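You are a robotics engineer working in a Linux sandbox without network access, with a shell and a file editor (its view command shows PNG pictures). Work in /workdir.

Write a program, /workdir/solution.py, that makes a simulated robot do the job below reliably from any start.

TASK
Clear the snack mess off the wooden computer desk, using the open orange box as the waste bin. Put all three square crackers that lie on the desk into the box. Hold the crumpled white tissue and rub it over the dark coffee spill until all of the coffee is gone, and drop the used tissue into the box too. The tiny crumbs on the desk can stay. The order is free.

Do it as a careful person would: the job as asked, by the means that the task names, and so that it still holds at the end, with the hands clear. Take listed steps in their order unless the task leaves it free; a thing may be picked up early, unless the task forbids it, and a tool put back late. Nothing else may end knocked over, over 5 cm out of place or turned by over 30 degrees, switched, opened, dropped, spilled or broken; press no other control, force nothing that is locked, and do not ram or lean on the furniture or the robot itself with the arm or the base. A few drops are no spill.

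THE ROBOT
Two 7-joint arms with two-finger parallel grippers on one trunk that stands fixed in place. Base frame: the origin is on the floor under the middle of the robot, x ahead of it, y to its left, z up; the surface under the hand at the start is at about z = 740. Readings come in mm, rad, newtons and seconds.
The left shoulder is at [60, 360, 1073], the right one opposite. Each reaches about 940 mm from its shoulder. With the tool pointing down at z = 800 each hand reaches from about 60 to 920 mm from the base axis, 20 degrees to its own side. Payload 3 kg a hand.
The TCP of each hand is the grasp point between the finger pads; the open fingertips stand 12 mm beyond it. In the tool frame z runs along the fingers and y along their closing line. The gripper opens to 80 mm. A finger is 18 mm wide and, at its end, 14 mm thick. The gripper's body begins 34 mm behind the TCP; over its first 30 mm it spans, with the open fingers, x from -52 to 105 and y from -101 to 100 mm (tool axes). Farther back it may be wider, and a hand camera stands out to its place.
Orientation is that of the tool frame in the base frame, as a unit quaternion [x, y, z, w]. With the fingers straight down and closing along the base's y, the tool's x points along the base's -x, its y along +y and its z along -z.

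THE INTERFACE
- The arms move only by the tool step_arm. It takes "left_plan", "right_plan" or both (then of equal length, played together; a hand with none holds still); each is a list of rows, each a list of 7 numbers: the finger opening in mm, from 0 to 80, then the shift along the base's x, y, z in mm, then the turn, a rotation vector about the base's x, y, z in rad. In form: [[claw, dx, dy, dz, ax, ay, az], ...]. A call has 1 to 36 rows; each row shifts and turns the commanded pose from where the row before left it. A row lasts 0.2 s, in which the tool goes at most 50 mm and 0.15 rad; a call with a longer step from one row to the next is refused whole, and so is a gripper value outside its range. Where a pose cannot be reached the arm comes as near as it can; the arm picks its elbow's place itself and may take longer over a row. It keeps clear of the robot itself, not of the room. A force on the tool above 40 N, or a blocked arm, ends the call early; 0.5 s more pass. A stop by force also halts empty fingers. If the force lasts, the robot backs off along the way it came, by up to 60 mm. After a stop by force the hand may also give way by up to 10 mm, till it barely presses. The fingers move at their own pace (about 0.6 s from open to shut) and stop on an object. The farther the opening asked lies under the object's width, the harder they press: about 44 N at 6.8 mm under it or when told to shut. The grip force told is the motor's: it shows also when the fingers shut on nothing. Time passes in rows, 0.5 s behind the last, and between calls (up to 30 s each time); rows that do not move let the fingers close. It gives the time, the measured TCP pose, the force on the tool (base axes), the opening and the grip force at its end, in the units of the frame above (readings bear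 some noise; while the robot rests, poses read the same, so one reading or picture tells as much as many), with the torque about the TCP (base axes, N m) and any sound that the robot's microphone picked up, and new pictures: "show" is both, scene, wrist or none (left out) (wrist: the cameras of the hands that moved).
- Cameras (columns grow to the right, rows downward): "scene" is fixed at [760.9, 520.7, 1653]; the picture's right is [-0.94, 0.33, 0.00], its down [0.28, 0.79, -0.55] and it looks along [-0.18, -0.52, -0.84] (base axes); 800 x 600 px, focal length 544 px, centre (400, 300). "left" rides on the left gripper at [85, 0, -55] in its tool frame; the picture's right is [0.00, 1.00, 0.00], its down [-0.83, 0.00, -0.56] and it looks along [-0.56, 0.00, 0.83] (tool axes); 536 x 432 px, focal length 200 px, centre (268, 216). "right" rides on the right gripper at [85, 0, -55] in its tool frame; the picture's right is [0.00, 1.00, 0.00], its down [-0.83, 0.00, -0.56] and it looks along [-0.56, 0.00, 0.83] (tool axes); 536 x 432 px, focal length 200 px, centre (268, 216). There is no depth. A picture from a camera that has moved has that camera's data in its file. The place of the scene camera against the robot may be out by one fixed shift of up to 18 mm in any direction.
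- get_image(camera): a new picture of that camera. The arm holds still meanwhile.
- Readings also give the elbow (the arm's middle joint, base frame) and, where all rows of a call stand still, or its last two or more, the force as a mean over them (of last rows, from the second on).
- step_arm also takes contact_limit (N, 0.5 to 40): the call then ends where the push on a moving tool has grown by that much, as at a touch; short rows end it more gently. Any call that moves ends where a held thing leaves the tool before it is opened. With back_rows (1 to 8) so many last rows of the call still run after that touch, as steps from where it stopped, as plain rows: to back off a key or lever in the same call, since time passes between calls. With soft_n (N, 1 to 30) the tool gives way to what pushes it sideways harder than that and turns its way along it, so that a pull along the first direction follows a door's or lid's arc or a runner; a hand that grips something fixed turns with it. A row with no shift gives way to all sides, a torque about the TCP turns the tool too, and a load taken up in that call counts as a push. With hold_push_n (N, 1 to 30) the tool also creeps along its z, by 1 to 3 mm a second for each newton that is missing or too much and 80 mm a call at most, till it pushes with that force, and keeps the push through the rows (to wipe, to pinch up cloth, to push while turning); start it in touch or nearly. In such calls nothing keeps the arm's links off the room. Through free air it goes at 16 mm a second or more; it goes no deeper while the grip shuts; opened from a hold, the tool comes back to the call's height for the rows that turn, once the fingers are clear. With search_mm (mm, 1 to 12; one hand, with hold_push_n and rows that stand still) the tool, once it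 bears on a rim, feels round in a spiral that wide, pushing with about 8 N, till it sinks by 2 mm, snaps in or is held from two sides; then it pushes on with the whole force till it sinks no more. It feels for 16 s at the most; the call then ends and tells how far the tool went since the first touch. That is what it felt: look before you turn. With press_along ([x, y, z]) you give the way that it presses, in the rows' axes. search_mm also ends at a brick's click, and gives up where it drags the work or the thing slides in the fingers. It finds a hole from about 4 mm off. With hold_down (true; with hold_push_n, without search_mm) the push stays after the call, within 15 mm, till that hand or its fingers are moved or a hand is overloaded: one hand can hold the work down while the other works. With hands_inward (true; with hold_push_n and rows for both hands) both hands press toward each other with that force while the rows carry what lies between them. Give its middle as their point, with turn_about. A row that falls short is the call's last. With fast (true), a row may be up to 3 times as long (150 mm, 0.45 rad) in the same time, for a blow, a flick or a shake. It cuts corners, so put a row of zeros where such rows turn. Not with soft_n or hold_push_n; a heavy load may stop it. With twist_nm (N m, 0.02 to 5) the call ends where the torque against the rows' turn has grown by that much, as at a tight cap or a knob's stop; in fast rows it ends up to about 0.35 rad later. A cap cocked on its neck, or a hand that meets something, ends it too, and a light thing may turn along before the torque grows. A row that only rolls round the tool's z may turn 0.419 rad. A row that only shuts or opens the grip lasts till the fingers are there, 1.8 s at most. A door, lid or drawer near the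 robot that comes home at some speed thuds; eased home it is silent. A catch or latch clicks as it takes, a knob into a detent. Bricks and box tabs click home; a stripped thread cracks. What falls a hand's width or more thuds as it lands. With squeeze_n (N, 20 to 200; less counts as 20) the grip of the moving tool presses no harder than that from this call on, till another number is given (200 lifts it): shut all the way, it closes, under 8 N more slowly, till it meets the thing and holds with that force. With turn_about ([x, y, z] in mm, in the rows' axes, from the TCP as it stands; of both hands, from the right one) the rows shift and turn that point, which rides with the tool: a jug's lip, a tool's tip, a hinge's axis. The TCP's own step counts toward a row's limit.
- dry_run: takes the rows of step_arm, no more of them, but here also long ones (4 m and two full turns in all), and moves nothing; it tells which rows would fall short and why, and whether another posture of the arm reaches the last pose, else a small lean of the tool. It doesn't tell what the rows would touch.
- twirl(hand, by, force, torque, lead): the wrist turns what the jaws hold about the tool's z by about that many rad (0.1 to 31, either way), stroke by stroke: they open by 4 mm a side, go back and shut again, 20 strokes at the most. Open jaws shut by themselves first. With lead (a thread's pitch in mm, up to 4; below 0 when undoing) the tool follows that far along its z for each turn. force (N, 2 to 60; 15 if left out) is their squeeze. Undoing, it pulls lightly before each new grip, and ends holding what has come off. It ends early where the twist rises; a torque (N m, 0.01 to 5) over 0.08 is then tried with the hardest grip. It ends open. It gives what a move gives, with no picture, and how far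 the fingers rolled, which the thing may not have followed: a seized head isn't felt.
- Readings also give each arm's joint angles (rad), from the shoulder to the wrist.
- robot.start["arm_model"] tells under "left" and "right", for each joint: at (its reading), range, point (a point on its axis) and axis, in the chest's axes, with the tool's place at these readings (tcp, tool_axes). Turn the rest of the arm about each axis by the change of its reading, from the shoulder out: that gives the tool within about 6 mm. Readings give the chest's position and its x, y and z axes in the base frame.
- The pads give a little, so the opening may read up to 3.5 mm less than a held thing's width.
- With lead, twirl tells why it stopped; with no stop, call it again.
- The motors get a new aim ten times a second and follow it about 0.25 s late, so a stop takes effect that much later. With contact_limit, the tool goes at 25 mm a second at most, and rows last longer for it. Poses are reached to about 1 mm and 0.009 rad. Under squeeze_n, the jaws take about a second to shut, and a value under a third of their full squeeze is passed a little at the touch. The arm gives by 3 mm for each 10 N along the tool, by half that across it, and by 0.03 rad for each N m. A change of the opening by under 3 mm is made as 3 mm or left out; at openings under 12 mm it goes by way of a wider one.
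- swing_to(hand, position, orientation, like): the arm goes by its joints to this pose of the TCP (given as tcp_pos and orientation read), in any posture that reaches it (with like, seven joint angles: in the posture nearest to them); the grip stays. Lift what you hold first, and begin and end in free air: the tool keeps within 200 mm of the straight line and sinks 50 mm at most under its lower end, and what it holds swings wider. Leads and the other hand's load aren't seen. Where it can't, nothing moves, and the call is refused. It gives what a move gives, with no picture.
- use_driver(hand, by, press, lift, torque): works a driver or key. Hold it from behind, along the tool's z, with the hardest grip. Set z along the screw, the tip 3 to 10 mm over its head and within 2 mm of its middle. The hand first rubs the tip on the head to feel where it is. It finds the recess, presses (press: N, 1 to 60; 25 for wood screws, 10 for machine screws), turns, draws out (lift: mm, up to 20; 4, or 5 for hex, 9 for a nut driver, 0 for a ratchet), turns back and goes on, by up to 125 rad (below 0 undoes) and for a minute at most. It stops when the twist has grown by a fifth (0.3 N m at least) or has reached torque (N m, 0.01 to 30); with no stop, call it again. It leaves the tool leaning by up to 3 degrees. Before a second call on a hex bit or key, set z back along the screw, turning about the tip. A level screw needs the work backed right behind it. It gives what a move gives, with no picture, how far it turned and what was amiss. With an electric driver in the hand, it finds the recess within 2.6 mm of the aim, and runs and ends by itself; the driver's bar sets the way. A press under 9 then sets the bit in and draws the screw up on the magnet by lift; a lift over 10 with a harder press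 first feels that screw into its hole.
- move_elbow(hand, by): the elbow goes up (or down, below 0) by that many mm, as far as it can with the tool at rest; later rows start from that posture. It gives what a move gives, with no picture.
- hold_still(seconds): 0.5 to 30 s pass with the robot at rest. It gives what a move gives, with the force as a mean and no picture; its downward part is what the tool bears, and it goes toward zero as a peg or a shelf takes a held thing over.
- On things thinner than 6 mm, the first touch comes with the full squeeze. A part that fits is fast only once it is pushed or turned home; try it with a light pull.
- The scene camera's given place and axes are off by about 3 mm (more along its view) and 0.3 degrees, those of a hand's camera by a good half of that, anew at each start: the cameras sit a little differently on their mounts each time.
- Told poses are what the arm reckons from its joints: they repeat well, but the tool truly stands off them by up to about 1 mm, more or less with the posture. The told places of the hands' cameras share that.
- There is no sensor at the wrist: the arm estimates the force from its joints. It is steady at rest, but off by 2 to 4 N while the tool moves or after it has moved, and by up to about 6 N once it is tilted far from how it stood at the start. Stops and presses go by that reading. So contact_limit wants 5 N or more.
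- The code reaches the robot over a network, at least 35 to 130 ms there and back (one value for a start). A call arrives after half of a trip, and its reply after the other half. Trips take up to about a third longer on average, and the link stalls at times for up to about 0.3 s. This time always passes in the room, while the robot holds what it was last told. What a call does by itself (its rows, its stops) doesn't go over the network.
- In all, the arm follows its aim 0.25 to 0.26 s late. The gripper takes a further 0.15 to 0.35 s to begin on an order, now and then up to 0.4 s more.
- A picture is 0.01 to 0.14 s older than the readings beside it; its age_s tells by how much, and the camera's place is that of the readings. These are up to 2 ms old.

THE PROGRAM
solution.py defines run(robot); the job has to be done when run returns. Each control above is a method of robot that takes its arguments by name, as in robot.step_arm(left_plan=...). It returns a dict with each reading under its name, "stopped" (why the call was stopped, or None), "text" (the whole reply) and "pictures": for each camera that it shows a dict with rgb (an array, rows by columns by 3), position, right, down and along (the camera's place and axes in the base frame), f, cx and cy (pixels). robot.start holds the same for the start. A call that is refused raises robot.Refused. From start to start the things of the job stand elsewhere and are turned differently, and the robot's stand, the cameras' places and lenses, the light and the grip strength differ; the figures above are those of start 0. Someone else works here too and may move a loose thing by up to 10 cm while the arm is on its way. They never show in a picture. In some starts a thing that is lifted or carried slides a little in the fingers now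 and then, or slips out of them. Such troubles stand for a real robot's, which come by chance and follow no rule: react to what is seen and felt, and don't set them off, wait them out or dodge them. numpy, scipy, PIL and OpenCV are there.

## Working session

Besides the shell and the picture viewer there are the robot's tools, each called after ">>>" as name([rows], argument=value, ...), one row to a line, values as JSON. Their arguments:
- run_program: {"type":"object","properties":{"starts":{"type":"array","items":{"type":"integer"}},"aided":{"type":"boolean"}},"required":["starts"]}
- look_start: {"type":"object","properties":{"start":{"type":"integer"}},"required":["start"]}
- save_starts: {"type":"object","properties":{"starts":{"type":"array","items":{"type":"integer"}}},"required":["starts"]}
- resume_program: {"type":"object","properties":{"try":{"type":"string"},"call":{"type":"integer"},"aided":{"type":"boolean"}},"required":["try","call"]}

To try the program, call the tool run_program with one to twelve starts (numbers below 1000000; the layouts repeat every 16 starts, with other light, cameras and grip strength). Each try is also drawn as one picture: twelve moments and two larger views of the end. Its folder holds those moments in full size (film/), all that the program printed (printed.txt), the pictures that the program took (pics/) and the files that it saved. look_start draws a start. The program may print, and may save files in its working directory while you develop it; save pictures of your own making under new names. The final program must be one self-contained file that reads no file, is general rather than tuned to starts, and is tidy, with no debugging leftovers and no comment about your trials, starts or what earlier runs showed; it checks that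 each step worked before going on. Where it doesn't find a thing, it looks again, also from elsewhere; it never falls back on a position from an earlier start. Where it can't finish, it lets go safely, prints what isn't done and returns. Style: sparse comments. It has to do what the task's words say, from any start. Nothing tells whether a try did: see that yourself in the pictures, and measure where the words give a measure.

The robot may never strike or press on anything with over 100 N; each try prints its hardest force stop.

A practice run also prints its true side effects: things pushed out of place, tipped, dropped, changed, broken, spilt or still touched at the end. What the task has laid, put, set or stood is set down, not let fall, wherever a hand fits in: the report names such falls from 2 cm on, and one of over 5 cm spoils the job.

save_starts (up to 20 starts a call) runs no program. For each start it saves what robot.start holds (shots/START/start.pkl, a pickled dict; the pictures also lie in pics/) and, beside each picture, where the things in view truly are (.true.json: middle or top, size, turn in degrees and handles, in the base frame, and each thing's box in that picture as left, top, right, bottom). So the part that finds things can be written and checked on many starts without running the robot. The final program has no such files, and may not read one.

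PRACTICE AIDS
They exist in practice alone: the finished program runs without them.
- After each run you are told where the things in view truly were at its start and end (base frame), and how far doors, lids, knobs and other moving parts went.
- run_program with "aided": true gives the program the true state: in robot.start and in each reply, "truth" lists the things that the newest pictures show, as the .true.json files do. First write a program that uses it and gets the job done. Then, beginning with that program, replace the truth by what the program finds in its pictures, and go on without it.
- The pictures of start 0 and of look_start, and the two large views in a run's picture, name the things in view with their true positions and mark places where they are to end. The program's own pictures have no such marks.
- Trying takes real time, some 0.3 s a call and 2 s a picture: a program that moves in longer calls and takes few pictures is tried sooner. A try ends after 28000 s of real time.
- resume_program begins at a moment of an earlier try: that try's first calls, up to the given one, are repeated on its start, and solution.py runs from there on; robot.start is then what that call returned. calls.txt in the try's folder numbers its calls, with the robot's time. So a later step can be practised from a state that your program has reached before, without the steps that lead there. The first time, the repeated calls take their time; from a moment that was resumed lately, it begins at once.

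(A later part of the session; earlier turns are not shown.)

View /tmp/a.png

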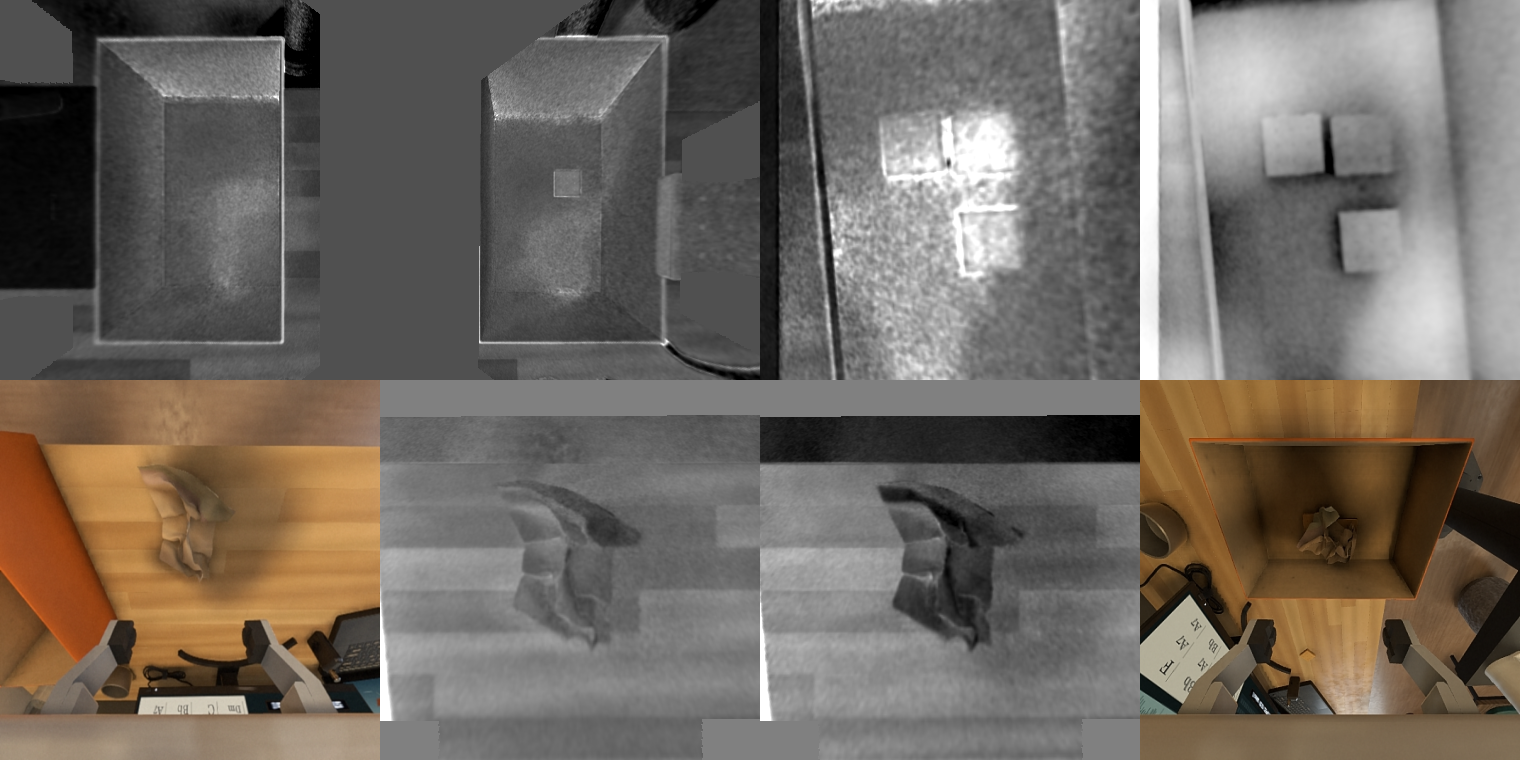

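```bash
cd /workdir; ls; ls dev runs; wc -l dev/p*.py; cat dev/p1_geom.py dev/p2_see.py
```

```text
dev
pics
runs
shots
solution.py
start0
dev:
base.py
build.sh
e1.py
e2.py
e3.py
lg.sh
mont.py
p1_geom.py
p2_see.py
p3_hand.py
p4_job.py
p9_log.py
rep.py
st1.py
t2.py
t3.py
t4.py
t5.py
t_plan.py
t_see.py
u.py

runs:
002_start0
003_start0
004_start0
007_start0
007_start10
007_start15
007_start7
  145 dev/p1_geom.py
  247 dev/p2_see.py
  117 dev/p3_hand.py
  357 dev/p4_job.py
   55 dev/p9_log.py
  921 total
"""Clear the desk: crackers into the box, wipe up the coffee, tissue into the box.

The right hand serves the box. The left hand wipes, and sets whatever the right
hand cannot reach down in the middle of the desk. Lengths are mm, angles rad.
"""
import functools
import itertools
from typing import NamedTuple

import cv2
import numpy as np
from scipy import ndimage, optimize
from scipy.spatial.transform import Rotation

DESK_Z = 740.0
FREE_DEPTH = 440.0  # from the desk's front edge to just before the monitor
WORK_AREA = (480.0, 1060.0, -480.0, 640.0)
CRACKERS = 3
CRACKER_SIZE = np.array([44.0, 44.0, 8.0])
BOX_SIZE = np.array([311.0, 191.0, 116.0])
BOX_WALL = 3.0
RIM_Z = DESK_Z + BOX_SIZE[2]
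TRAVEL_Z = RIM_Z + 40.0
FINGERTIP = 12.0
FINGER_HALF_WIDTH = 9.0
GRASP_OPENING, PINCH_OPENING = 66.0, 60.0
HAND_OFF_CENTRE = 27.0  # the camera makes the hand wider on one side
WRIST_REACH, WRIST_BACK, WRIST_OFFSET = 719.0, 207.0, 88.0


class Trouble(Exception):
    """A step did not work; the hand must be freed and the desk looked at anew."""


def unit(angle):
    return np.array([np.cos(angle), np.sin(angle)])


def bearing(vector):
    return float(np.arctan2(vector[1], vector[0]))


def wrap(angle, period=2 * np.pi):
    return (angle + period / 2) % period - period / 2


def apart(a, b):
    return float(np.hypot(a[0] - b[0], a[1] - b[1]))


def about_z(angle):
    c, s = np.cos(angle), np.sin(angle)
    return np.array([[c, -s, 0.0], [s, c, 0.0], [0.0, 0.0, 1.0]])


def leaning(lean):
    return Rotation.from_rotvec([lean[1], -lean[0], 0.0]).as_matrix()


class Pose(NamedTuple):
    """Fingers down, turned by yaw, then leant by |lean| so that they point along lean."""
    pos: np.ndarray
    yaw: float = 0.0
    lean: np.ndarray = np.zeros(2)

    @property
    def axes(self):
        return leaning(self.lean) @ about_z(self.yaw) @ np.diag([-1.0, 1.0, -1.0])

    def at_height(self, z):
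        return self._replace(pos=np.array([self.pos[0], self.pos[1], z]))

    def over(self, xy):
        return self._replace(pos=np.array([xy[0], xy[1], self.pos[2]]))


class Block:
    """A cuboid."""

    def __init__(self, centre, size, axes=np.eye(3)):
        self.centre = np.array(centre, float)
        self.half = np.array(size, float) / 2
        self.axes = axes

    @classmethod
    def standing(cls, x, y, yaw, size, base=DESK_Z):
        return cls([x, y, base + size[2] / 2], size, about_z(yaw))

    @classmethod
    def spanning(cls, *spans):
        return cls(np.mean(spans, axis=1), np.ptp(spans, axis=1))

    @property
    def yaw(self):
        return bearing(self.axes[:, 0])

    def placed(self, pos, axes):
        return Block(pos + axes @ self.centre, 2 * self.half, axes @ self.axes)

    def local(self, points):
        return (points - self.centre) @ self.axes

    def distance(self, points):
        return np.linalg.norm(np.maximum(np.abs(self.local(points)) - self.half, 0), axis=-1)

    def hides(self, eye, points, margin):
        start = self.local(eye)
        step = self.local(points) - start + 1e-9
        a, b = (-self.half - margin - start) / step, (self.half + margin - start) / step
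        enter, leave = np.minimum(a, b).max(axis=-1), np.maximum(a, b).min(axis=-1)
        return (enter < leave) & (enter < 1) & (leave > 0)

    def outline(self, spacing=12.0):
        """Points round its two z faces."""
        x, y = (np.linspace(-h, h, int(2 * h / spacing) + 2) for h in self.half[:2])
        ring = [(a, b) for a in x for b in y[[0, -1]]] + [(a, b) for a in x[[0, -1]] for b in y[1:-1]]
        points = np.array([(a, b, z) for a, b in ring for z in (-self.half[2], self.half[2])])
        return points @ self.axes.T + self.centre


HAND_BODY = [Block.spanning((-23, 23), (-103, 103), (-105, -34)),
             Block.spanning((-53, -28), (-17, 17), (-80, -44)),
             Block.spanning((72, 95), (-13, 13), (-95, -49)),
             Block.spanning((95, 107), (-13, 13), (-80, -55)),
             Block.spanning((-32, 32), (-92, 92), (-145, -105)),
             Block.spanning((-45, 45), (-45, 45), (-160, -105))]
HAND_POINTS = np.vstack([block.outline() for block in HAND_BODY])


def finger_blocks(opening):
    gap = opening / 2
    return [Block.spanning((-10, 10), side * np.array(y), z) for side in (1, -1)
            for y, z in (((gap, gap + 15), (-10, FINGERTIP)), ((gap + 3, gap + 28), (-34, -10)))]


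@functools.lru_cache
def finger_points(opening):
    return np.vstack([block.outline() for block in finger_blocks(opening)])


def touch_height(tilt):
    """TCP height at which the fingertips meet the desk."""
    return DESK_Z + FINGERTIP * np.cos(tilt) + FINGER_HALF_WIDTH * abs(np.sin(tilt))


class Grid:
    """A level plane sampled in square cells; rows run along x, columns along y."""

    def __init__(self, area, z, cell):
        self.origin, self.cell = np.array([area[0], area[2]], float), cell
        x = area[0] + cell * np.arange(round((area[1] - area[0]) / cell))
        y = area[2] + cell * np.arange(round((area[3] - area[2]) / cell))
        self.points = np.stack(np.meshgrid(x, y, [z], indexing="ij"), axis=-1)[:, :, 0]

    @classmethod
    def around(cls, centre, radius, z, cell):
        return cls((centre[0] - radius, centre[0] + radius,
                    centre[1] - radius, centre[1] + radius), z, cell)

    def read(self, field, points):
        index = (np.asarray(points)[..., :2] - self.origin) / self.cell
        values = ndimage.map_coordinates(field, index.reshape(-1, 2).T, order=1, mode="nearest")
        return values.reshape(index.shape[:-1])

    def kernel(self, radius, yaw):
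        """Coordinates of a filter's cells along and across the direction yaw."""
        n = int(radius / self.cell)
        x, y = np.mgrid[-n:n + 1, -n:n + 1] * self.cell
        return x * np.cos(yaw) + y * np.sin(yaw), y * np.cos(yaw) - x * np.sin(yaw)

    def blobs(self, mask, thinnest):
        """Connected parts of a mask, largest first."""
        size = int(thinnest / self.cell) | 1
        disc = cv2.getStructuringElement(cv2.MORPH_ELLIPSE, (size, size))
        labels, count = ndimage.label(cv2.morphologyEx(mask.astype(np.uint8), cv2.MORPH_OPEN, disc))
        return sorted((labels == i + 1 for i in range(count)), key=np.sum, reverse=True)

    def area(self, mask):
        return float(mask.sum() * self.cell ** 2)


def correlate(field, kernel):
    return cv2.filter2D(field.astype(np.float32), -1, kernel.astype(np.float32),
                        borderType=cv2.BORDER_CONSTANT)


def side_points(pose, halves, offset):
    """Points along the four sides of a rectangle; halves holds each side's distance."""
    sides = []
    for i in range(4):
        normal, along = unit(pose[2] + i * np.pi / 2), unit(pose[2] + (i + 1) * np.pi / 2)
        run = np.linspace(-0.85, 0.85, 40)[:, None] * halves[(i + 1) % 4] * along
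        sides.append(pose[:2] + (halves[i] + offset) * normal + run)
    return np.array(sides)


def best_fit(score, pose, shift, turn):
    simplex = np.vstack([pose, pose + np.diag([shift, shift, turn])])
    return optimize.minimize(lambda p: -score(p), pose, method="Nelder-Mead",
                             options=dict(initial_simplex=simplex, xatol=0.05, fatol=1e-3)).x


class View:
    """A picture as log colour ratios (red/green, green/blue, brightness) relative to the wood."""

    def __init__(self, picture, own_parts=()):
        self.focal = float(picture["f"])
        self.middle = np.array([picture["cx"], picture["cy"]], np.float32) - 0.5
        self.eye = np.array(picture["position"], np.float32)
        self.axes = np.array([picture[key] for key in ("right", "down", "along")], np.float32).T
        smooth = cv2.GaussianBlur(picture["rgb"].astype(np.float32), (0, 0), 0.7)
        red, green, blue = cv2.split(np.log(smooth + 3))
        self.colour = cv2.merge([red - green, green - blue, green])
        clear = np.ones(red.shape, np.uint8)
        for block in own_parts:
            pixels, depth = self.project(block.outline())
            cv2.fillConvexPoly(clear, cv2.convexHull(pixels[depth > 15].astype(np.int32)), 0)
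        self.clear = cv2.erode(clear, np.ones((7, 7)), borderValue=0)
        red, yellow, light, seen = self.sample(Grid(WORK_AREA, DESK_Z, 8).points, np.inf)
        wood = seen & (red > 0.1) & (red < 0.45) & (yellow > 0.38) & (yellow < 0.72) & (light > 3.8)
        if wood.sum() < 50:
            raise Trouble("the desk is not in view")
        self.colour -= np.float32([np.median(channel[wood]) for channel in (red, yellow, light)])

    def project(self, points):
        local = (points.astype(np.float32) - self.eye) @ self.axes
        depth = np.maximum(local[..., 2], 1e-3)
        return (self.middle + self.focal * local[..., :2] / depth[..., None]).clip(-2000, 3000), depth

    def sample(self, points, coarsest=4.0, box=None):
        """The colour ratios at a 2D array of points, and where pixels under coarsest mm show them."""
        pixels, depth = self.project(points)
        pixel_size = np.sqrt(depth ** 3 / np.maximum(self.eye[2] - points[..., 2], 1e-3)) / self.focal
        seen = cv2.remap(self.clear, pixels, None, cv2.INTER_NEAREST) > 0
        seen &= (depth > 1) & (pixel_size < coarsest)
        if box is not None:
            seen[seen] = ~box.hides(self.eye, points[seen], 4.0)
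        values = cv2.remap(self.colour, pixels, None, cv2.INTER_LINEAR)
        return values[..., 0], values[..., 1], values[..., 2], seen

    def shows(self, block, box):
        return bool(self.sample(block.outline()[None], 3.0, box)[3].all())


class Desk:
    """The desk top as the hull of the wood in a wide view."""

    def __init__(self, views, box):
        self.grid = Grid(WORK_AREA, DESK_Z, 4)
        wood = np.zeros(self.grid.points.shape[:2], bool)
        for view in views:
            red, yellow, light, seen = view.sample(self.grid.points, 6.0, box)
            wood |= seen & (np.abs(red) < 0.15) & (yellow > -0.1) & (yellow < 0.3) & (light > -1.0)
        parts = self.grid.blobs(wood, 24)
        if not parts:
            raise Trouble("the desk top was not found")
        hull = cv2.convexHull(np.argwhere(parts[0])[:, ::-1].astype(np.int32))
        top = cv2.fillConvexPoly(np.zeros(wood.shape, np.uint8), hull, 1)
        self.inset = ndimage.distance_transform_edt(top) * self.grid.cell
        self.front = self.grid.points[top > 0][:, 0].min()

        red, yellow, light, seen = views[0].sample(self.grid.points, 8.0, box)
        dark = seen & (self.inset > 20) & (light < -1.1) & (yellow < -0.1)
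        dark = ndimage.binary_opening(dark, np.ones((2, 2)))
        self.room = ndimage.distance_transform_edt(~dark) * self.grid.cell if dark.any() else dark + 1e3

    def margin(self, points):
        return self.grid.read(self.inset, points)

    def clutter_distance(self, points):
        return self.grid.read(self.room, points)


def guess_box(view):
    """Where the rim's outline best matches what is orange."""
    area = (*WORK_AREA[:2], WORK_AREA[2] - 60, 240)
    red, _, light, seen = view.sample(Grid(area, RIM_Z, 2).points, 5.0)
    orange = np.clip(red / 0.3, 0, 1) * (seen & (light > -1.8))
    orange, grid = cv2.dilate(orange, np.ones((3, 3)))[::3, ::3], Grid(area, RIM_Z, 6)
    best, pose = -np.inf, None
    for yaw in np.radians(np.arange(0, 180, 3)):
        along, across = grid.kernel(192, yaw)
        outside = np.maximum(np.abs(along) - BOX_SIZE[0] / 2, np.abs(across) - BOX_SIZE[1] / 2)
        rim, inside = np.abs(outside + 1) < 4, np.abs(outside + 16) < 4
        match = correlate(orange, rim / rim.sum() - inside / inside.sum())
        cell = np.unravel_index(match.argmax(), match.shape)
        if match[cell] > best:
            best, pose = match[cell], np.array([*grid.points[cell][:2], yaw])
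    return pose


def find_box(view):
    """The box from its orange rim, or None."""
    pose = guess_box(view)
    grid = Grid.around(pose, 200, RIM_Z, 1.5)
    red, _, light, seen = view.sample(grid.points, 5.0)
    red = np.clip(red, -0.15, 0.6) * (seen & (light > -1.8))
    halves = np.tile(BOX_SIZE[:2] - BOX_WALL, 2) / 2
    for blur in (2.5, 0.7):
        field = cv2.GaussianBlur(red, (0, 0), blur)

        def contrast(p):
            return (grid.read(field, side_points(p, halves, 0.0))
                    - grid.read(field, side_points(p, halves, -3.0 - 2.5 * blur)))
        pose = best_fit(lambda p: np.tanh(contrast(p) / 0.15).mean(), pose, 3.0, 0.02)
    in_sight = grid.read(seen.astype(float), side_points(pose, halves, -3.0)) > 0.99
    found = (in_sight & (contrast(pose) > 0.04)).sum(axis=1)
    if (found >= 8).sum() < 3 or found.sum() < 0.7 * in_sight.sum() or contrast(pose)[in_sight].mean() < 0.08:
        return None
    return Block.standing(*pose, BOX_SIZE)


def square_scores(grid, field, usable):
    """How much a cracker-sized square at each cell stands out from all its four sides."""
    half, usable = CRACKER_SIZE[0] / 2, usable.astype(np.float32)

    def mean(kernel):
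        cover = correlate(usable, kernel / kernel.sum())
        return correlate(field * usable, kernel / kernel.sum()) / np.maximum(cover, 0.2), cover

    scores = []
    for yaw in np.radians(np.arange(0, 90, 15)):
        a, b = grid.kernel(42, yaw)
        quarters = [mean((np.abs(a - i * half / 2) < half / 2 - 1) & (np.abs(b - j * half / 2) < half / 2 - 1))
                    for i in (1, -1) for j in (1, -1)]
        inside, cover = np.array(quarters).swapaxes(0, 1)
        strips = np.sort([mean((np.abs(n - half - 8) < 4) & (np.abs(t) < half - 2))[0]
                          for n, t in ((a, b), (-a, b), (b, a), (-b, a))], axis=0)
        score = (inside.min(axis=0) + inside.mean(axis=0)) / 2 - 0.65 * strips[2] - 0.35 * strips[3]
        scores.append(score * (cover.min(axis=0) > 0.7))
    return np.max(scores, axis=0)


def find_squares(view, grid, measure, threshold):
    """The crackers in a grid; measure(points) gives a field that is high on them, and where it holds."""
    score, found = square_scores(grid, *measure(grid.points)), []
    while score.max() > threshold:
        spot = grid.points[np.unravel_index(score.argmax(), score.shape)]
        score[np.linalg.norm(grid.points - spot, axis=-1) < 40] = 0
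        near = Grid.around(spot, 48, spot[2], 1)
        field, usable = measure(near.points)
        field = cv2.GaussianBlur((field * usable).astype(np.float32), (0, 0), 1.3)
        # Seen at a slant, the cracker's sides widen its outline.
        slant = (view.eye - spot)[:2] / (view.eye - spot)[2] * CRACKER_SIZE[2] / 2

        def edges(p):
            halves = [CRACKER_SIZE[0] / 2 + abs(unit(p[2] + i * np.pi / 2) @ slant) for i in range(4)]
            return (near.read(field, side_points(p, halves, -2.5))
                    - near.read(field, side_points(p, halves, 2.5))).mean()
        start = max((np.array([*spot[:2], yaw]) for yaw in np.radians(np.arange(0, 90, 10))), key=edges)
        pose = best_fit(edges, start, 2.0, 0.08)
        if edges(pose) > 0.7 * threshold:
            found.append(Block.standing(*pose, CRACKER_SIZE))
    return found


def find_crackers(view, desk, box):
    """Crackers are a little yellower than any plank."""
    def measure(points):
        red, yellow, light, seen = view.sample(points, box=box)
        wet = ndimage.binary_dilation((red > 0.3) | (yellow > 0.62))
        usable = seen & ~wet & (light > -1.6) & (yellow > -0.16) & (desk.margin(points) > 0)
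        return np.clip(yellow - 0.4 * red, -0.04, 0.2), usable
    area = (desk.front - 20, desk.front + FREE_DEPTH - 20, *WORK_AREA[2:])
    return find_squares(view, Grid(area, DESK_Z + CRACKER_SIZE[2] / 2, 3), measure, 0.07)


def find_coffee(view, desk, box):
    """Points of the spill, or None."""
    grid = Grid(WORK_AREA, DESK_Z, 2)
    red, yellow, light, seen = view.sample(grid.points, box=box)
    mask = seen & (red > 0.17) & (yellow > 0.45) & (light < -0.4) & (desk.margin(grid.points) > 4)
    mask &= box.distance(grid.points) > 12
    for blob in grid.blobs(mask, 10):
        if 300 < grid.area(blob) < 12000:
            return grid.points[blob][:, :2]
    return None


def find_tissue(view, desk, box):
    """Points of the tissue on the desk, or None."""
    grid = Grid(WORK_AREA, DESK_Z + 6, 3)
    red, yellow, light, seen = view.sample(grid.points, 5.0, box)
    mask = seen & (red + yellow < -0.2) & (light > -0.8) & (desk.margin(grid.points) > 8)
    mask &= desk.clutter_distance(grid.points) > 0
    for blob in grid.blobs(mask, 20):
        points = grid.points[blob][:, :2]
        if 4000 < grid.area(blob) < 38000 and points[:, 1].mean() > box.centre[1]:
            return points
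    return None
```

```bash
cd /workdir; cat dev/p3_hand.py dev/p9_log.py dev/build.sh dev/lg.sh dev/rep.py dev/u.py dev/mont.py
```

```text
class Hand:
    def __init__(self, robot, name):
        self.robot, self.name = robot, name
        self.side = 1 if name == "left" else -1
        self.shoulder = np.add(robot.start["arm_model"][name]["point"][1], robot.start["chest position"])
        self.rest = Pose(np.array([520.0, 400.0 * self.side, 1020.0]))
        self.claw = 80.0
        self.held_width = None
        self.read(robot.start)

    def read(self, reply):
        pos = np.array(reply[self.name + "_tcp_pos"], float)
        self.axes = Rotation.from_quat(reply[self.name + "_orientation"]).as_matrix()
        self.opening = reply[self.name + "_opening"]
        fingers = self.axes[:, 2]
        lean = np.arccos(np.clip(-fingers[2], -1, 1)) * unit(bearing(fingers))
        yaw = bearing(-(leaning(lean).T @ self.axes)[:, 0])
        # The last joint tells which way round the hand has turned.
        about = self.azimuth(pos) + self.side * reply[self.name + "_joint angles"][6]
        self.pose = Pose(pos, about + wrap(yaw - about), lean)

    def azimuth(self, pos):
        return bearing(pos[:2] - self.shoulder[:2])

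    def yaws(self, pos, first, period):
        """All of first + k * period that the wrist can turn to at pos."""
        azimuth = self.azimuth(pos)
        count = int(2 * np.pi / period) + 1
        yaws = wrap(first, period) + period * np.arange(-count, count + 1)
        return [yaw for yaw in yaws if -3.45 < self.side * (yaw - azimuth) < 1.85]

    def wrist(self, pos, axes):
        """Place of the wrist joint with the arm stretched toward the tool."""
        fingers = axes[:, 2]
        flange = pos - WRIST_BACK * fingers
        out = flange - self.shoulder
        out -= (out @ fingers) * fingers
        return flange - WRIST_OFFSET * out / np.linalg.norm(out)

    def slack(self, pose):
        return WRIST_REACH - np.linalg.norm(self.wrist(pose.pos, pose.axes) - self.shoulder)

    def within_reach(self, pose):
        """The pose, drawn toward the shoulder as far as needed."""
        while self.slack(pose) < 15:
            pose = pose.over(pose.pos[:2] - 5 * unit(self.azimuth(pose.pos)))
        return pose

    def view(self, picture=None):
        picture = picture or self.robot.get_image(camera=self.name)["pictures"][self.name]
        parts = HAND_BODY[:1] + finger_blocks(self.opening)
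        return View(picture, [block.placed(self.pose.pos, self.axes) for block in parts])

    def play(self, steps, **options):
        """Run rows of (shift, turn); returns why they were cut short, or None."""
        rows = [[float(value) for value in (self.claw, *step)] for step in steps]
        for i in range(0, len(rows), 36):
            reply = self.robot.step_arm(**{self.name + "_plan": rows[i:i + 36]}, **options)
            self.read(reply)
            if self.held_width is not None and self.opening < 0.4 * self.held_width:
                self.held_width = None
                raise Trouble(f"the {self.name} hand lost what it held")
            if reply["stopped"]:
                return reply["stopped"]
        return None

    def steps_to(self, goal, stride=45.0):
        start, shift = self.pose, goal.pos - self.pose.pos
        turn = abs(goal.yaw - start.yaw) + np.linalg.norm(goal.lean - start.lean)
        count = int(max(np.linalg.norm(shift) / stride, turn / 0.14)) + 1
        axes = [Pose(goal.pos, start.yaw + t * (goal.yaw - start.yaw),
                     start.lean + t * (goal.lean - start.lean)).axes for t in np.linspace(0, 1, count + 1)]
        return [(*(shift / count), *Rotation.from_matrix(b @ a.T).as_rotvec())
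                for a, b in itertools.pairwise(axes)]

    def is_at(self, goal, within):
        turn = Rotation.from_matrix(goal.axes @ self.axes.T).magnitude()
        return np.linalg.norm(goal.pos - self.pose.pos) < within and turn < within / 100

    def move(self, goal, stride=45.0):
        for _ in range(2):
            stopped = self.play(self.steps_to(goal, stride))
            if self.is_at(goal, 5):
                return
            if stopped and "force" in stopped:
                break
        raise Trouble(f"the {self.name} hand did not get where it was sent ({stopped})")

    def feel(self, goal, limit=6.0):
        """Move slowly and stop at a touch; returns the way that is left."""
        for _ in range(2):
            before = self.pose.pos
            self.play(self.steps_to(goal), contact_limit=limit)
            left = np.linalg.norm(goal.pos - self.pose.pos)
            if left < 8 or np.linalg.norm(self.pose.pos - before) < 2:
                break
            self.move(self.pose.at_height(self.pose.pos[2] + 1.5))
        return left

    def rise(self, z=TRAVEL_Z):
        if self.pose.pos[2] < z - 5:
            self.move(self.pose.at_height(z), 35.0)

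    def travel(self, goal):
        """Go to a pose by way of the free air above the box's rim."""
        if self.is_at(goal, 3):
            return
        self.rise()
        self.move(goal.at_height(max(goal.pos[2], TRAVEL_Z)))
        if goal.pos[2] < TRAVEL_Z:
            self.move(goal)

    def grip(self, claw, **options):
        self.claw, self.held_width = claw, None
        self.play([np.zeros(6)] * 2, **options)




_run = run


def run(robot):
    import time, sys
    np.set_printoptions(precision=1, suppress=True, linewidth=200)
    log = open("log.txt", "w")
    state = {"n": 0}

    class Proxy:
        start, Refused = robot.start, robot.Refused

        def __getattr__(self, name):
            def call(**k):
                r = getattr(robot, name)(**k)
                state["n"] += 1
                f, who = sys._getframe(1), []
                while f and f.f_code.co_name != "run":
                    who.append(f.f_code.co_name); f = f.f_back
                who = "<".join(w for w in who if w not in ("play",))[:70]
                if name == "step_arm":
                    h = "left" if "left_plan" in k else "right"
                    print(state["n"], f"t{r['clock']}", h[0].upper(), r[h + "_tcp_pos"], "o", r[h + "_opening"], r[h + "_grip_force"],
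                          "f", r[h + "_contact_force"], "q", np.round(r[h + "_joint angles"], 2).tolist(), who, ("STOP " + r["stopped"][:150]) if r["stopped"] else "",
                          *[l for l in r["text"].split("\n") if "sound" in l or "heard" in l], file=log, flush=True)
                else:
                    print(state["n"], name, k.get("camera"), who, file=log, flush=True)
                    if r.get("truth"):
                        print("    TRUTH", [(t["name"][:4], t["centre"], t.get("yaw")) for t in r["truth"] if t["name"] in ("cracker", "shoe box", "crumpled tissue")], file=log, flush=True)
                return r
            return call

    def spy(name, show):
        f = globals()[name]

        def g(*a, **k):
            r = f(*a, **k)
            print("   ", name, None if r is None else show(r), file=log, flush=True)
            return r
        globals()[name] = g
    blk = lambda b: (*b.centre[:2].round(1).tolist(), round(float(np.degrees(b.yaw))))
    spy("find_box", blk)
    spy("find_crackers", lambda r: [blk(b) for b in r])
    spy("find_tissue", lambda r: (r.mean(0), len(r) * 9))
    spy("find_coffee", lambda r: (r.min(0), r.max(0)))
    for extra in ("find_binned", "find_film", "tissue_in_box"):
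        if extra in globals():
            spy(extra, lambda r: [blk(b) for b in r] if isinstance(r, list) else (len(r), r.min(0), r.max(0)) if isinstance(r, np.ndarray) and len(r) else r)
    t0 = time.time()
    try:
        _run(Proxy())
    finally:
        print("real", round(time.time() - t0))
cd /workdir; cat dev/p1_geom.py dev/p2_see.py dev/p3_hand.py dev/p4_job.py $1 > solution.py
# usage: lg.sh run from to
sed -E 's/ q \[[^]]*\]//; s/<clear_crackers//; s/<move_cracker//; s/<_run//; s/<move_crack[a-z]*//; s/<clear[a-z_]*//; s/\.0([],])/\1/g; s/stopped in row//; s/the force on the tool changed by as much.*/touch/' runs/$1/log.txt | grep -v get_image | sed -n "$2,$3p" | cut -c1-${4:-170}
import sys,re,glob,ast;sys.path.insert(0,'/workdir/dev')
from u import *
from mont import mont
exec(open('/workdir/dev/p1_geom.py').read()+open('/workdir/dev/p2_see.py').read())
np.set_printoptions(precision=2,suppress=True,linewidth=200)
CAM=np.array([[0,1,0],[-.8266,0,-.5628],[-.5628,0,.8266]]).T
def mkview(path,opening=80):
    p=loadpic(path)
    if 'scene' in path: return View(p)
    A=np.array([p['right'],p['down'],p['along']]).T@CAM.T;pos=p['position']-A@[85,0,-55]
    v=View(p,[b.placed(pos,A) for b in HAND_BODY[:1]+finger_blocks(opening)]);v.tcp=pos;v.tilt=np.degrees(np.arccos(-A[2,2]));return v
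def shots(run):
    files={c:[f for f in sorted(glob.glob(f'/workdir/runs/{run}/pics/*_{c}.png')) if '/000_' not in f] for c in('left','right','scene')}
    op={'left':80,'right':80,'scene':0};out=[]
    for l in open(f'/workdir/runs/{run}/log.txt'):
        m=re.match(r'\d+ t\S+ ([LR]) \[.*?\] o (\S+)',l)
        if m:op['left' if m[1]=='L' else 'right']=float(m[2])
        m=re.match(r'(\d+) get_image (\w+) (\S*)',l)
        if m and files[m[2]]:out.append(dict(n=int(m[1]),cam=m[2],who=m[3],path=files[m[2]].pop(0),op=op[m[2]],truth=[]))
        if 'TRUTH' in l:out[-1]['truth']=ast.literal_eval(l.split('TRUTH')[1].strip())
    return out
def setting(run):
    k=int(run.split('start')[1])%16;b=[t for t in truth(k) if 'box' in t['name']][0]
    box=Block.standing(*b['centre'][:2],np.radians(b['yaw']),BOX_SIZE)
    S=shots(run);w=[s for s in S if 'wide_views' in s['who']][0]
    return S,box,Desk([mkview(w['path'])]+[mkview(f'/workdir/runs/{run}/pics/000_{c}.png') for c in('left','right')],box)
def grey(x,g,o=128): return cv2.cvtColor(np.clip(x*g+o,0,255).astype('u1'),cv2.COLOR_GRAY2BGR)
import pickle,json,numpy as np,cv2
def start(k): return pickle.load(open(f'/workdir/shots/{k}/start.pkl','rb'))
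def truth(k):
    T={}
    for c in ('scene','left','right'):
        for t in json.load(open(f'/workdir/shots/{k}/pics/000_{c}.true.json'))['things']:
            T[(t['name'],tuple(t['centre']))]=t
    return list(T.values())
def ray(p,u,v):
    d=np.array(p['along'])+np.array(p['right'])*(u-p['cx'])/p['f']+np.array(p['down'])*(v-p['cy'])/p['f']
    return np.array(p['position']),d/np.linalg.norm(d)
def onz(p,u,v,z):
    o,d=ray(p,u,v); return o+d*(z-o[2])/d[2]
def tri(*rs):
    A=np.zeros((3,3));b=np.zeros(3)
    for o,d in rs:
        M=np.eye(3)-np.outer(d,d);A+=M;b+=M@o
    return np.linalg.solve(A,b)
def loadpic(path):
    p=json.load(open(path.replace('.png','.json')))
    p={k:np.array(v) if isinstance(v,list) else v for k,v in p.items()}
    p['rgb']=cv2.imread(path)[:,:,::-1].copy(); return p
def top(p,z,x0,x1,y0,y1,s=1.):
    X,Y=np.meshgrid(np.arange(x0,x1,s),np.arange(y0,y1,s),indexing='ij')
    P=np.stack([X,Y,np.full_like(X,z)],-1)-p['position'];d=P@p['along']
    return cv2.remap(p['rgb'],(p['cx']-.5+p['f']*(P@p['right'])/d).astype('f4'),(p['cy']-.5+p['f']*(P@p['down'])/d).astype('f4'),cv2.INTER_CUBIC)
import sys,cv2,numpy as np
def mont(ims,cols,out='/tmp/a.png',size=None):
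    size=size or ims[0].shape[1::-1]
    ims=[cv2.resize(i,size,interpolation=cv2.INTER_AREA if size[0]<i.shape[1] else cv2.INTER_CUBIC) for i in ims]
    while len(ims)%cols: ims.append(np.zeros_like(ims[0]))
    cv2.imwrite(out,np.vstack([np.hstack(ims[i:i+cols]) for i in range(0,len(ims),cols)]))
if __name__=='__main__':
    mont([cv2.imread(f) for f in sys.argv[3:]],int(sys.argv[1]),size=(int(sys.argv[2]),int(int(sys.argv[2])*.8)))
```

```bash
cd /workdir; cat dev/p4_job.py
```

```text
def shortfall(value, wanted, scale):
    return (np.maximum(wanted - value, 0) / scale) ** 2


def cheapest(options, extra_cost):
    """Of (cost, pose) options, the one that is cheapest with extra_cost(pose) added."""
    best = (np.inf, None)
    for cost, pose in sorted(options, key=lambda option: option[0]):
        if cost >= best[0]:
            break
        cost += extra_cost(pose)
        if cost < best[0]:
            best = (cost, pose)
    return best


class Job:
    def __init__(self, robot):
        self.robot = robot
        self.left, self.right = Hand(robot, "left"), Hand(robot, "right")
        self.desk = self.box = self.coffee = self.tissue = None
        self.crackers = []
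        self.binned = []

    # Looking

    def take_turn(self, hand):
        other = self.right if hand is self.left else self.left
        if other.side * other.pose.pos[1] < 330:
            other.travel(other.rest)

    def scene(self):
        return View(self.robot.get_image(camera="scene")["pictures"]["scene"])

    def look_at_box(self):
        """Measure the box from above; returns the view of it."""
        hand = self.right
        self.take_turn(hand)
        guess = (*self.box.centre[:2], self.box.yaw)
        for height in (135, 135, 220, 180):
            pos = np.array([*guess[:2], RIM_Z + height])
            yaw = min(hand.yaws(pos, guess[2] + np.pi / 2, np.pi), key=lambda a: abs(a - hand.pose.yaw))
            hand.travel(hand.within_reach(Pose(pos, yaw)))
            view = hand.view()
            box = find_box(view)
            if box is not None:
                self.box = box
                return view
            guess = guess_box(view if height < 200 else self.scene())
        raise Trouble("the box was not found")

    def note_crackers(self, view):
        found = [cracker for cracker in find_crackers(view, self.desk, self.box)
                 if self.box.distance(cracker.centre) > 12]
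        self.crackers = found + [old for old in self.crackers if not view.shows(old, self.box)
                                 and all(apart(old.centre, new.centre) > 35 for new in found)]

    def wide_views(self):
        """Views of the desk from one place after another."""
        for hand, x, y, z in ((self.left, 670, 220, 1020), (self.left, 740, 60, 1000),
                              (self.left, 740, 420, 1000), (self.right, 740, -200, 1040)):
            self.take_turn(hand)
            hand.travel(hand.within_reach(Pose(np.array([x, y, z], float))))
            yield hand.view()
        self.take_turn(self.left)
        self.take_turn(self.right)
        yield self.scene()

    def survey(self):
        views = [hand.view(self.robot.start["pictures"][hand.name]) for hand in (self.left, self.right)]
        self.box = Block.standing(*guess_box(views[1]), BOX_SIZE)
        self.look_at_box()
        view = next(self.wide_views())
        self.desk = Desk([view] + views, self.box)
        self.coffee = find_coffee(view, self.desk, self.box)
        self.tissue = find_tissue(view, self.desk, self.box)
        self.note_crackers(view)

    # Planning

    def risk(self, hand, pose, opening=0.0):
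        """Cost of the hand standing in a pose: infinite out of reach or in collision."""
        slack = hand.slack(pose)
        if slack < 5:
            return np.inf
        axes = pose.axes
        body = pose.pos + HAND_POINTS @ axes.T
        tips = pose.pos + finger_points(opening) @ axes.T
        box_gap = min(self.box.distance(body).min(), self.box.distance(tips).min(),
                      self.box.distance(hand.wrist(pose.pos, axes)) - 85)
        desk_gap = body[:, 2].min() - DESK_Z
        if box_gap < 5 or desk_gap < 6 or body[:, 0].max() > self.desk.front + FREE_DEPTH:
            return np.inf
        room = self.desk.clutter_distance(body[body[:, 2] < body[:, 2].min() + 70]).min()
        return (shortfall(slack, 25, 10) + shortfall(box_gap, 22, 7) + shortfall(desk_gap, 16, 7)
                + shortfall(room, 30, 8))

    def plan_grasp(self, hand, cracker, steadiness=0.1):
        """The best way for a hand to take a cracker by its edges, with its cost."""
        others = [other for other in self.crackers if other is not cracker]
        now, options = hand.pose, []
        for face, skew, tilt, offset in itertools.product(
                hand.yaws(cracker.centre, cracker.yaw, np.pi / 2), np.radians([0, 6, -6, 12, -12, 18, -18]),
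                np.radians(np.arange(-40, 41, 5)), (0, 6, -6, 11, -11)):
            if hand.side * (face + skew - hand.azimuth(cracker.centre)) < -3.55:
                continue
            pose = Pose(np.array([*(cracker.centre[:2] + offset * unit(face)), touch_height(tilt) + 1]),
                        face + skew, tilt * unit(face + skew))
            change = abs(pose.yaw - now.yaw) + np.linalg.norm(pose.lean - now.lean)
            options.append(((skew / 0.14) ** 2 + (tilt / 0.4) ** 2 + (offset / 8) ** 2 + steadiness * change, pose))

        def extra(pose):
            cost = self.risk(hand, pose, GRASP_OPENING)
            if np.isfinite(cost):
                tips = pose.pos + finger_points(GRASP_OPENING) @ pose.axes.T
                cost += sum(shortfall(other.distance(tips).min(), 10, 3) for other in others)
                cost += 2 * shortfall(self.coffee_distance(tips[tips[:, 2] < DESK_Z + 10]), 6, 3)
            return cost
        return cheapest(options, extra)

    def coffee_distance(self, points):
        if self.coffee is None:
            return np.inf
        return np.linalg.norm(np.atleast_2d(points)[:, None, :2] - self.coffee[::3], axis=-1).min()

    def plan_relay(self, hand, carry, radius):
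        """Where to set a thing down, in the pose carry, so that the right hand gets it easily."""
        spots = Grid((self.desk.front, self.desk.front + 330, -250, 300), carry.pos[2], 15).points.reshape(-1, 3)
        options = []
        for spot in spots[self.desk.margin(spots) > radius + 10]:
            cost = (shortfall(self.right.slack(Pose(spot)), 35, 15) + shortfall(self.box.distance(spot), 120, 18)
                    + shortfall(self.desk.margin(spot), radius + 40, 20) + apart(spot, carry.pos) / 400
                    + shortfall(self.coffee_distance(spot), 60, 10)
                    + sum(shortfall(apart(spot, other.centre), 90, 10) for other in self.crackers))
            options.append((cost, carry.over(spot)))

        def extra(pose):
            on_the_way = [carry.over(xy) for xy in np.linspace(carry.pos, pose.pos, 7)[1:-1]]
            blocked = any(np.isinf(self.risk(hand, between, hand.opening)) for between in on_the_way)
            return np.inf if blocked else self.risk(hand, pose, GRASP_OPENING)
        return cheapest(options, extra)[1]

    def plan_entry(self, tilt=0.0, for_tissue=False):
        """Where the right hand lets go in the box; it only fits in lengthwise."""
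        hand, box, options = self.right, self.box, []
        for yaw in hand.yaws(box.centre, box.yaw + np.pi / 2, np.pi):
            for along in (-36, 0, 36):
                xy = box.centre[:2] + along * unit(box.yaw) + HAND_OFF_CENTRE * unit(yaw)
                gaps = [np.abs(box.local(np.array([*xy, 0]))[:2] - other[:2]) for other in self.binned]
                under = [other[2] for other, gap in zip(self.binned, gaps) if gap[0] < 68 and gap[1] < 50]
                support = max(under, default=DESK_Z + BOX_WALL)
                if for_tissue:
                    z, cost = support + 35, abs(along) / 30
                else:
                    z, cost = support + FINGERTIP + 3 + 30 * abs(np.sin(tilt)), len(under) + (along == 0)
                options.append((cost + abs(yaw - hand.pose.yaw) / 4, Pose(np.array([*xy, z]), yaw)))
        cost, pose = cheapest(options, lambda p: shortfall(hand.slack(p), 25, 8))
        if hand.slack(pose) < 2:
            raise Trouble("the box is out of reach")
        return pose

    # Handling

    def lower_into_box(self, **kind):
        """Bring what the right hand holds down into the box."""
        hand = self.right
        for _ in range(3):
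            entry = self.plan_entry(**kind)
            hand.travel(entry.at_height(RIM_Z + 100))
            box = find_box(hand.view())
            if box is None:
                self.look_at_box()
            else:
                self.box = box
            entry = self.plan_entry(**kind)
            hand.move(entry.at_height(TRAVEL_Z))
            if hand.feel(entry) < 12:
                return
            hand.rise()
            self.look_at_box()
        raise Trouble("the hand did not get into the box")

    def pick_cracker(self, hand, cracker, grasp):
        """Take hold of a cracker, looking again on the way down."""
        self.take_turn(hand)
        hand.claw = GRASP_OPENING
        hand.travel(grasp.at_height(TRAVEL_Z))
        for z in (DESK_Z + 65, DESK_Z + 28):
            self.note_crackers(hand.view())
            seen = min(self.crackers, key=lambda other: apart(other.centre, cracker.centre), default=None)
            if seen is None or apart(seen.centre, cracker.centre) > 25:
                raise Trouble("the cracker is not where it was")
            cracker = seen
            grasp = self.plan_grasp(hand, cracker, steadiness=10)[1]
            if grasp is None:
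                raise Trouble("the cracker cannot be reached")
            if not hand.is_at(grasp.at_height(hand.pose.pos[2]), 15):
                hand.travel(grasp.at_height(TRAVEL_Z))
            hand.move(grasp.at_height(z), 30.0)
        hand.feel(grasp.at_height(grasp.pos[2] - 4))
        if hand.pose.pos[2] > grasp.pos[2] + 3.5:
            raise Trouble("a finger came down on something")
        hand.move(grasp.at_height(hand.pose.pos[2] + 1.2))
        hand.grip(0.0, squeeze_n=20)
        if not 36 < hand.opening < 60:
            raise Trouble("the fingers missed the cracker")
        hand.held_width = hand.opening
        self.crackers.remove(cracker)
        return cracker, grasp

    def move_cracker(self):
        """Bring the easiest cracker one step on: into the box, or to where the right hand gets it."""
        plans = []
        for cracker, hand in itertools.product(self.crackers, (self.right, self.left)):
            cost, grasp = self.plan_grasp(hand, cracker)
            plans.append((cost + (3 if hand is self.left else 0), hand, cracker, grasp))
        cost, hand, cracker, grasp = min(plans, key=lambda plan: plan[0])
        if grasp is None:
            raise Trouble("no cracker can be reached")
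        cracker, grasp = self.pick_cracker(hand, cracker, grasp)
        tilt = np.linalg.norm(grasp.lean)
        if hand is self.right and tilt < 0.4:
            self.lower_into_box(tilt=tilt)
            top = hand.pose.pos[2] - FINGERTIP - 3 - 30 * np.sin(tilt) + CRACKER_SIZE[2]
            self.binned.append(np.array([*self.box.local(hand.pose.pos)[:2], top]))
            hand.grip(hand.opening + 12)
        else:
            carry = hand.pose.at_height(hand.pose.pos[2] + 14)
            goal = self.plan_relay(hand, carry, 32)
            if goal is None:
                raise Trouble("no free place to set the cracker down")
            hand.move(carry, 20.0)
            hand.move(goal, 30.0)
            hand.feel(goal.at_height(grasp.pos[2]))
            hand.grip(GRASP_OPENING)
            xy = cracker.centre[:2] + hand.pose.pos[:2] - grasp.pos[:2]
            self.crackers.append(Block.standing(*xy, cracker.yaw, CRACKER_SIZE))
        hand.rise()
        if hand is self.left:
            self.note_crackers(hand.view())

    def clear_crackers(self):
        for _ in range(14):
            if len(self.binned) >= CRACKERS:
                return
            try:
                if not self.crackers:
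                    for view in self.wide_views():
                        self.note_crackers(view)
                        if self.crackers:
                            break
                    else:
                        return
                self.move_cracker()
            except Trouble as trouble:
                self.recover(trouble)

    def recover(self, trouble):
        print("again:", trouble)
        for hand in (self.left, self.right):
            if hand.held_width is None:
                hand.grip(max(hand.opening, GRASP_OPENING))
            hand.rise()

    def plan_pinch(self, hand, tissue, across):
        centre = tissue.mean(axis=0)
        long_side = bearing(np.linalg.svd(tissue - centre, full_matrices=False)[2][0])
        best_yaw, options = long_side + (0 if across else np.pi / 2), []
        for yaw, tilt in itertools.product(hand.yaws(centre, best_yaw, np.pi / 8), np.radians(np.arange(-30, 31, 10))):
            cost = (wrap(yaw - best_yaw, np.pi) / 0.6) ** 2 + (tilt / 0.25) ** 2 + abs(yaw - hand.pose.yaw) / 4
            options.append((cost, Pose(np.array([*centre, touch_height(tilt) + 1]), yaw, tilt * unit(yaw))))
        return cheapest(options, lambda pose: self.risk(hand, pose, PINCH_OPENING))[1]

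    def pinch_tissue(self, hand, across=True):
        self.take_turn(hand)
        hand.claw = PINCH_OPENING
        for _ in range(2):
            pinch = self.plan_pinch(hand, self.tissue, across)
            hand.travel(pinch.at_height(TRAVEL_Z + 30))
            self.tissue = find_tissue(hand.view(), self.desk, self.box)
            if apart(self.tissue.mean(axis=0), pinch.pos) < 15:
                break
        hand.move(pinch.at_height(DESK_Z + 45))
        hand.view()
        hand.feel(pinch.at_height(pinch.pos[2] - 6))
        hand.play([np.zeros(6)] * 3, hold_push_n=4, press_along=[0, 0, -1])
        hand.grip(0.0, hold_push_n=4, press_along=[0, 0, -1], squeeze_n=200)
        hand.held_width = hand.opening
        hand.rise()
        hand.view()

    def rub(self, area, turn):
        hand = self.left
        low, high = area
        corners = [np.array([x, y]) for x in (low[0], high[0]) for y in (low[1], high[1])]
        centre = (low + high) / 2
        options = [((tilt / 0.2) ** 2 + abs(yaw - hand.pose.yaw) / 2,
                    Pose(np.array([*centre, touch_height(tilt) + 1]), yaw, tilt * unit(hand.azimuth(centre))))
                   for yaw in hand.yaws(centre, hand.pose.yaw, np.pi / 6) for tilt in (0, 0.1, 0.2, 0.3, 0.4)]
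        pose = cheapest(options, lambda p: max(self.risk(hand, p.over(corner)) for corner in corners))[1]
        lane_axis = turn % 2
        lanes = np.linspace(low[lane_axis], high[lane_axis], int((high - low)[lane_axis] / 12) + 2)
        path = []
        for i, lane in enumerate(lanes):
            for end in (low, high)[::1 - 2 * (i % 2)]:
                path.append(np.where(np.arange(2) == lane_axis, lane, end))
        self.take_turn(hand)
        hand.travel(pose.at_height(DESK_Z + 35))
        hand.feel(pose.at_height(pose.pos[2] - 6))
        steps = []
        for a, b in itertools.pairwise([hand.pose.pos[:2]] + path):
            count = int(apart(a, b) / 16) + 1
            steps += [(*((b - a) / count), 0, 0, 0, 0)] * count
        hand.play(steps, hold_push_n=6, press_along=[0, 0, -1])
        hand.rise()

    def look_at_spill(self, centre):
        hand = self.right
        self.take_turn(hand)
        out = hand.azimuth(centre)
        hand.travel(hand.within_reach(Pose(np.array([*centre, TRAVEL_Z]), out, 0.2 * unit(out))))
        self.scene()
        return hand.view()

    def wipe(self):
        self.pinch_tissue(self.left)
        view = self.look_at_spill(self.coffee.mean(axis=0))
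        centre = self.coffee.mean(axis=0)
        self.coffee = find_coffee(view, self.desk, self.box)
        for turn in range(3):
            margin = 12 + 4 * turn
            self.rub((self.coffee.min(axis=0) - margin, self.coffee.max(axis=0) + margin), turn)
            self.look_at_spill(centre)
        self.coffee = None
        hand = self.left
        self.take_turn(hand)
        carry = Pose(np.array([*centre, DESK_Z + 16]), hand.pose.yaw)
        goal = self.plan_relay(hand, carry, 70)
        hand.travel(goal.at_height(DESK_Z + 20))
        hand.grip(80.0)
        hand.rise(TRAVEL_Z + 30)
        self.tissue = find_tissue(hand.view(), self.desk, self.box)
        self.pinch_tissue(self.right, across=False)
        self.lower_into_box(for_tissue=True)
        self.right.grip(80.0)
        self.right.rise()
        self.look_at_box()
        self.look_at_spill(centre)


def run(robot):
    job = Job(robot)
    job.survey()
    job.clear_crackers()
    job.look_at_box()
    job.wipe()
    job.take_turn(job.left)
```

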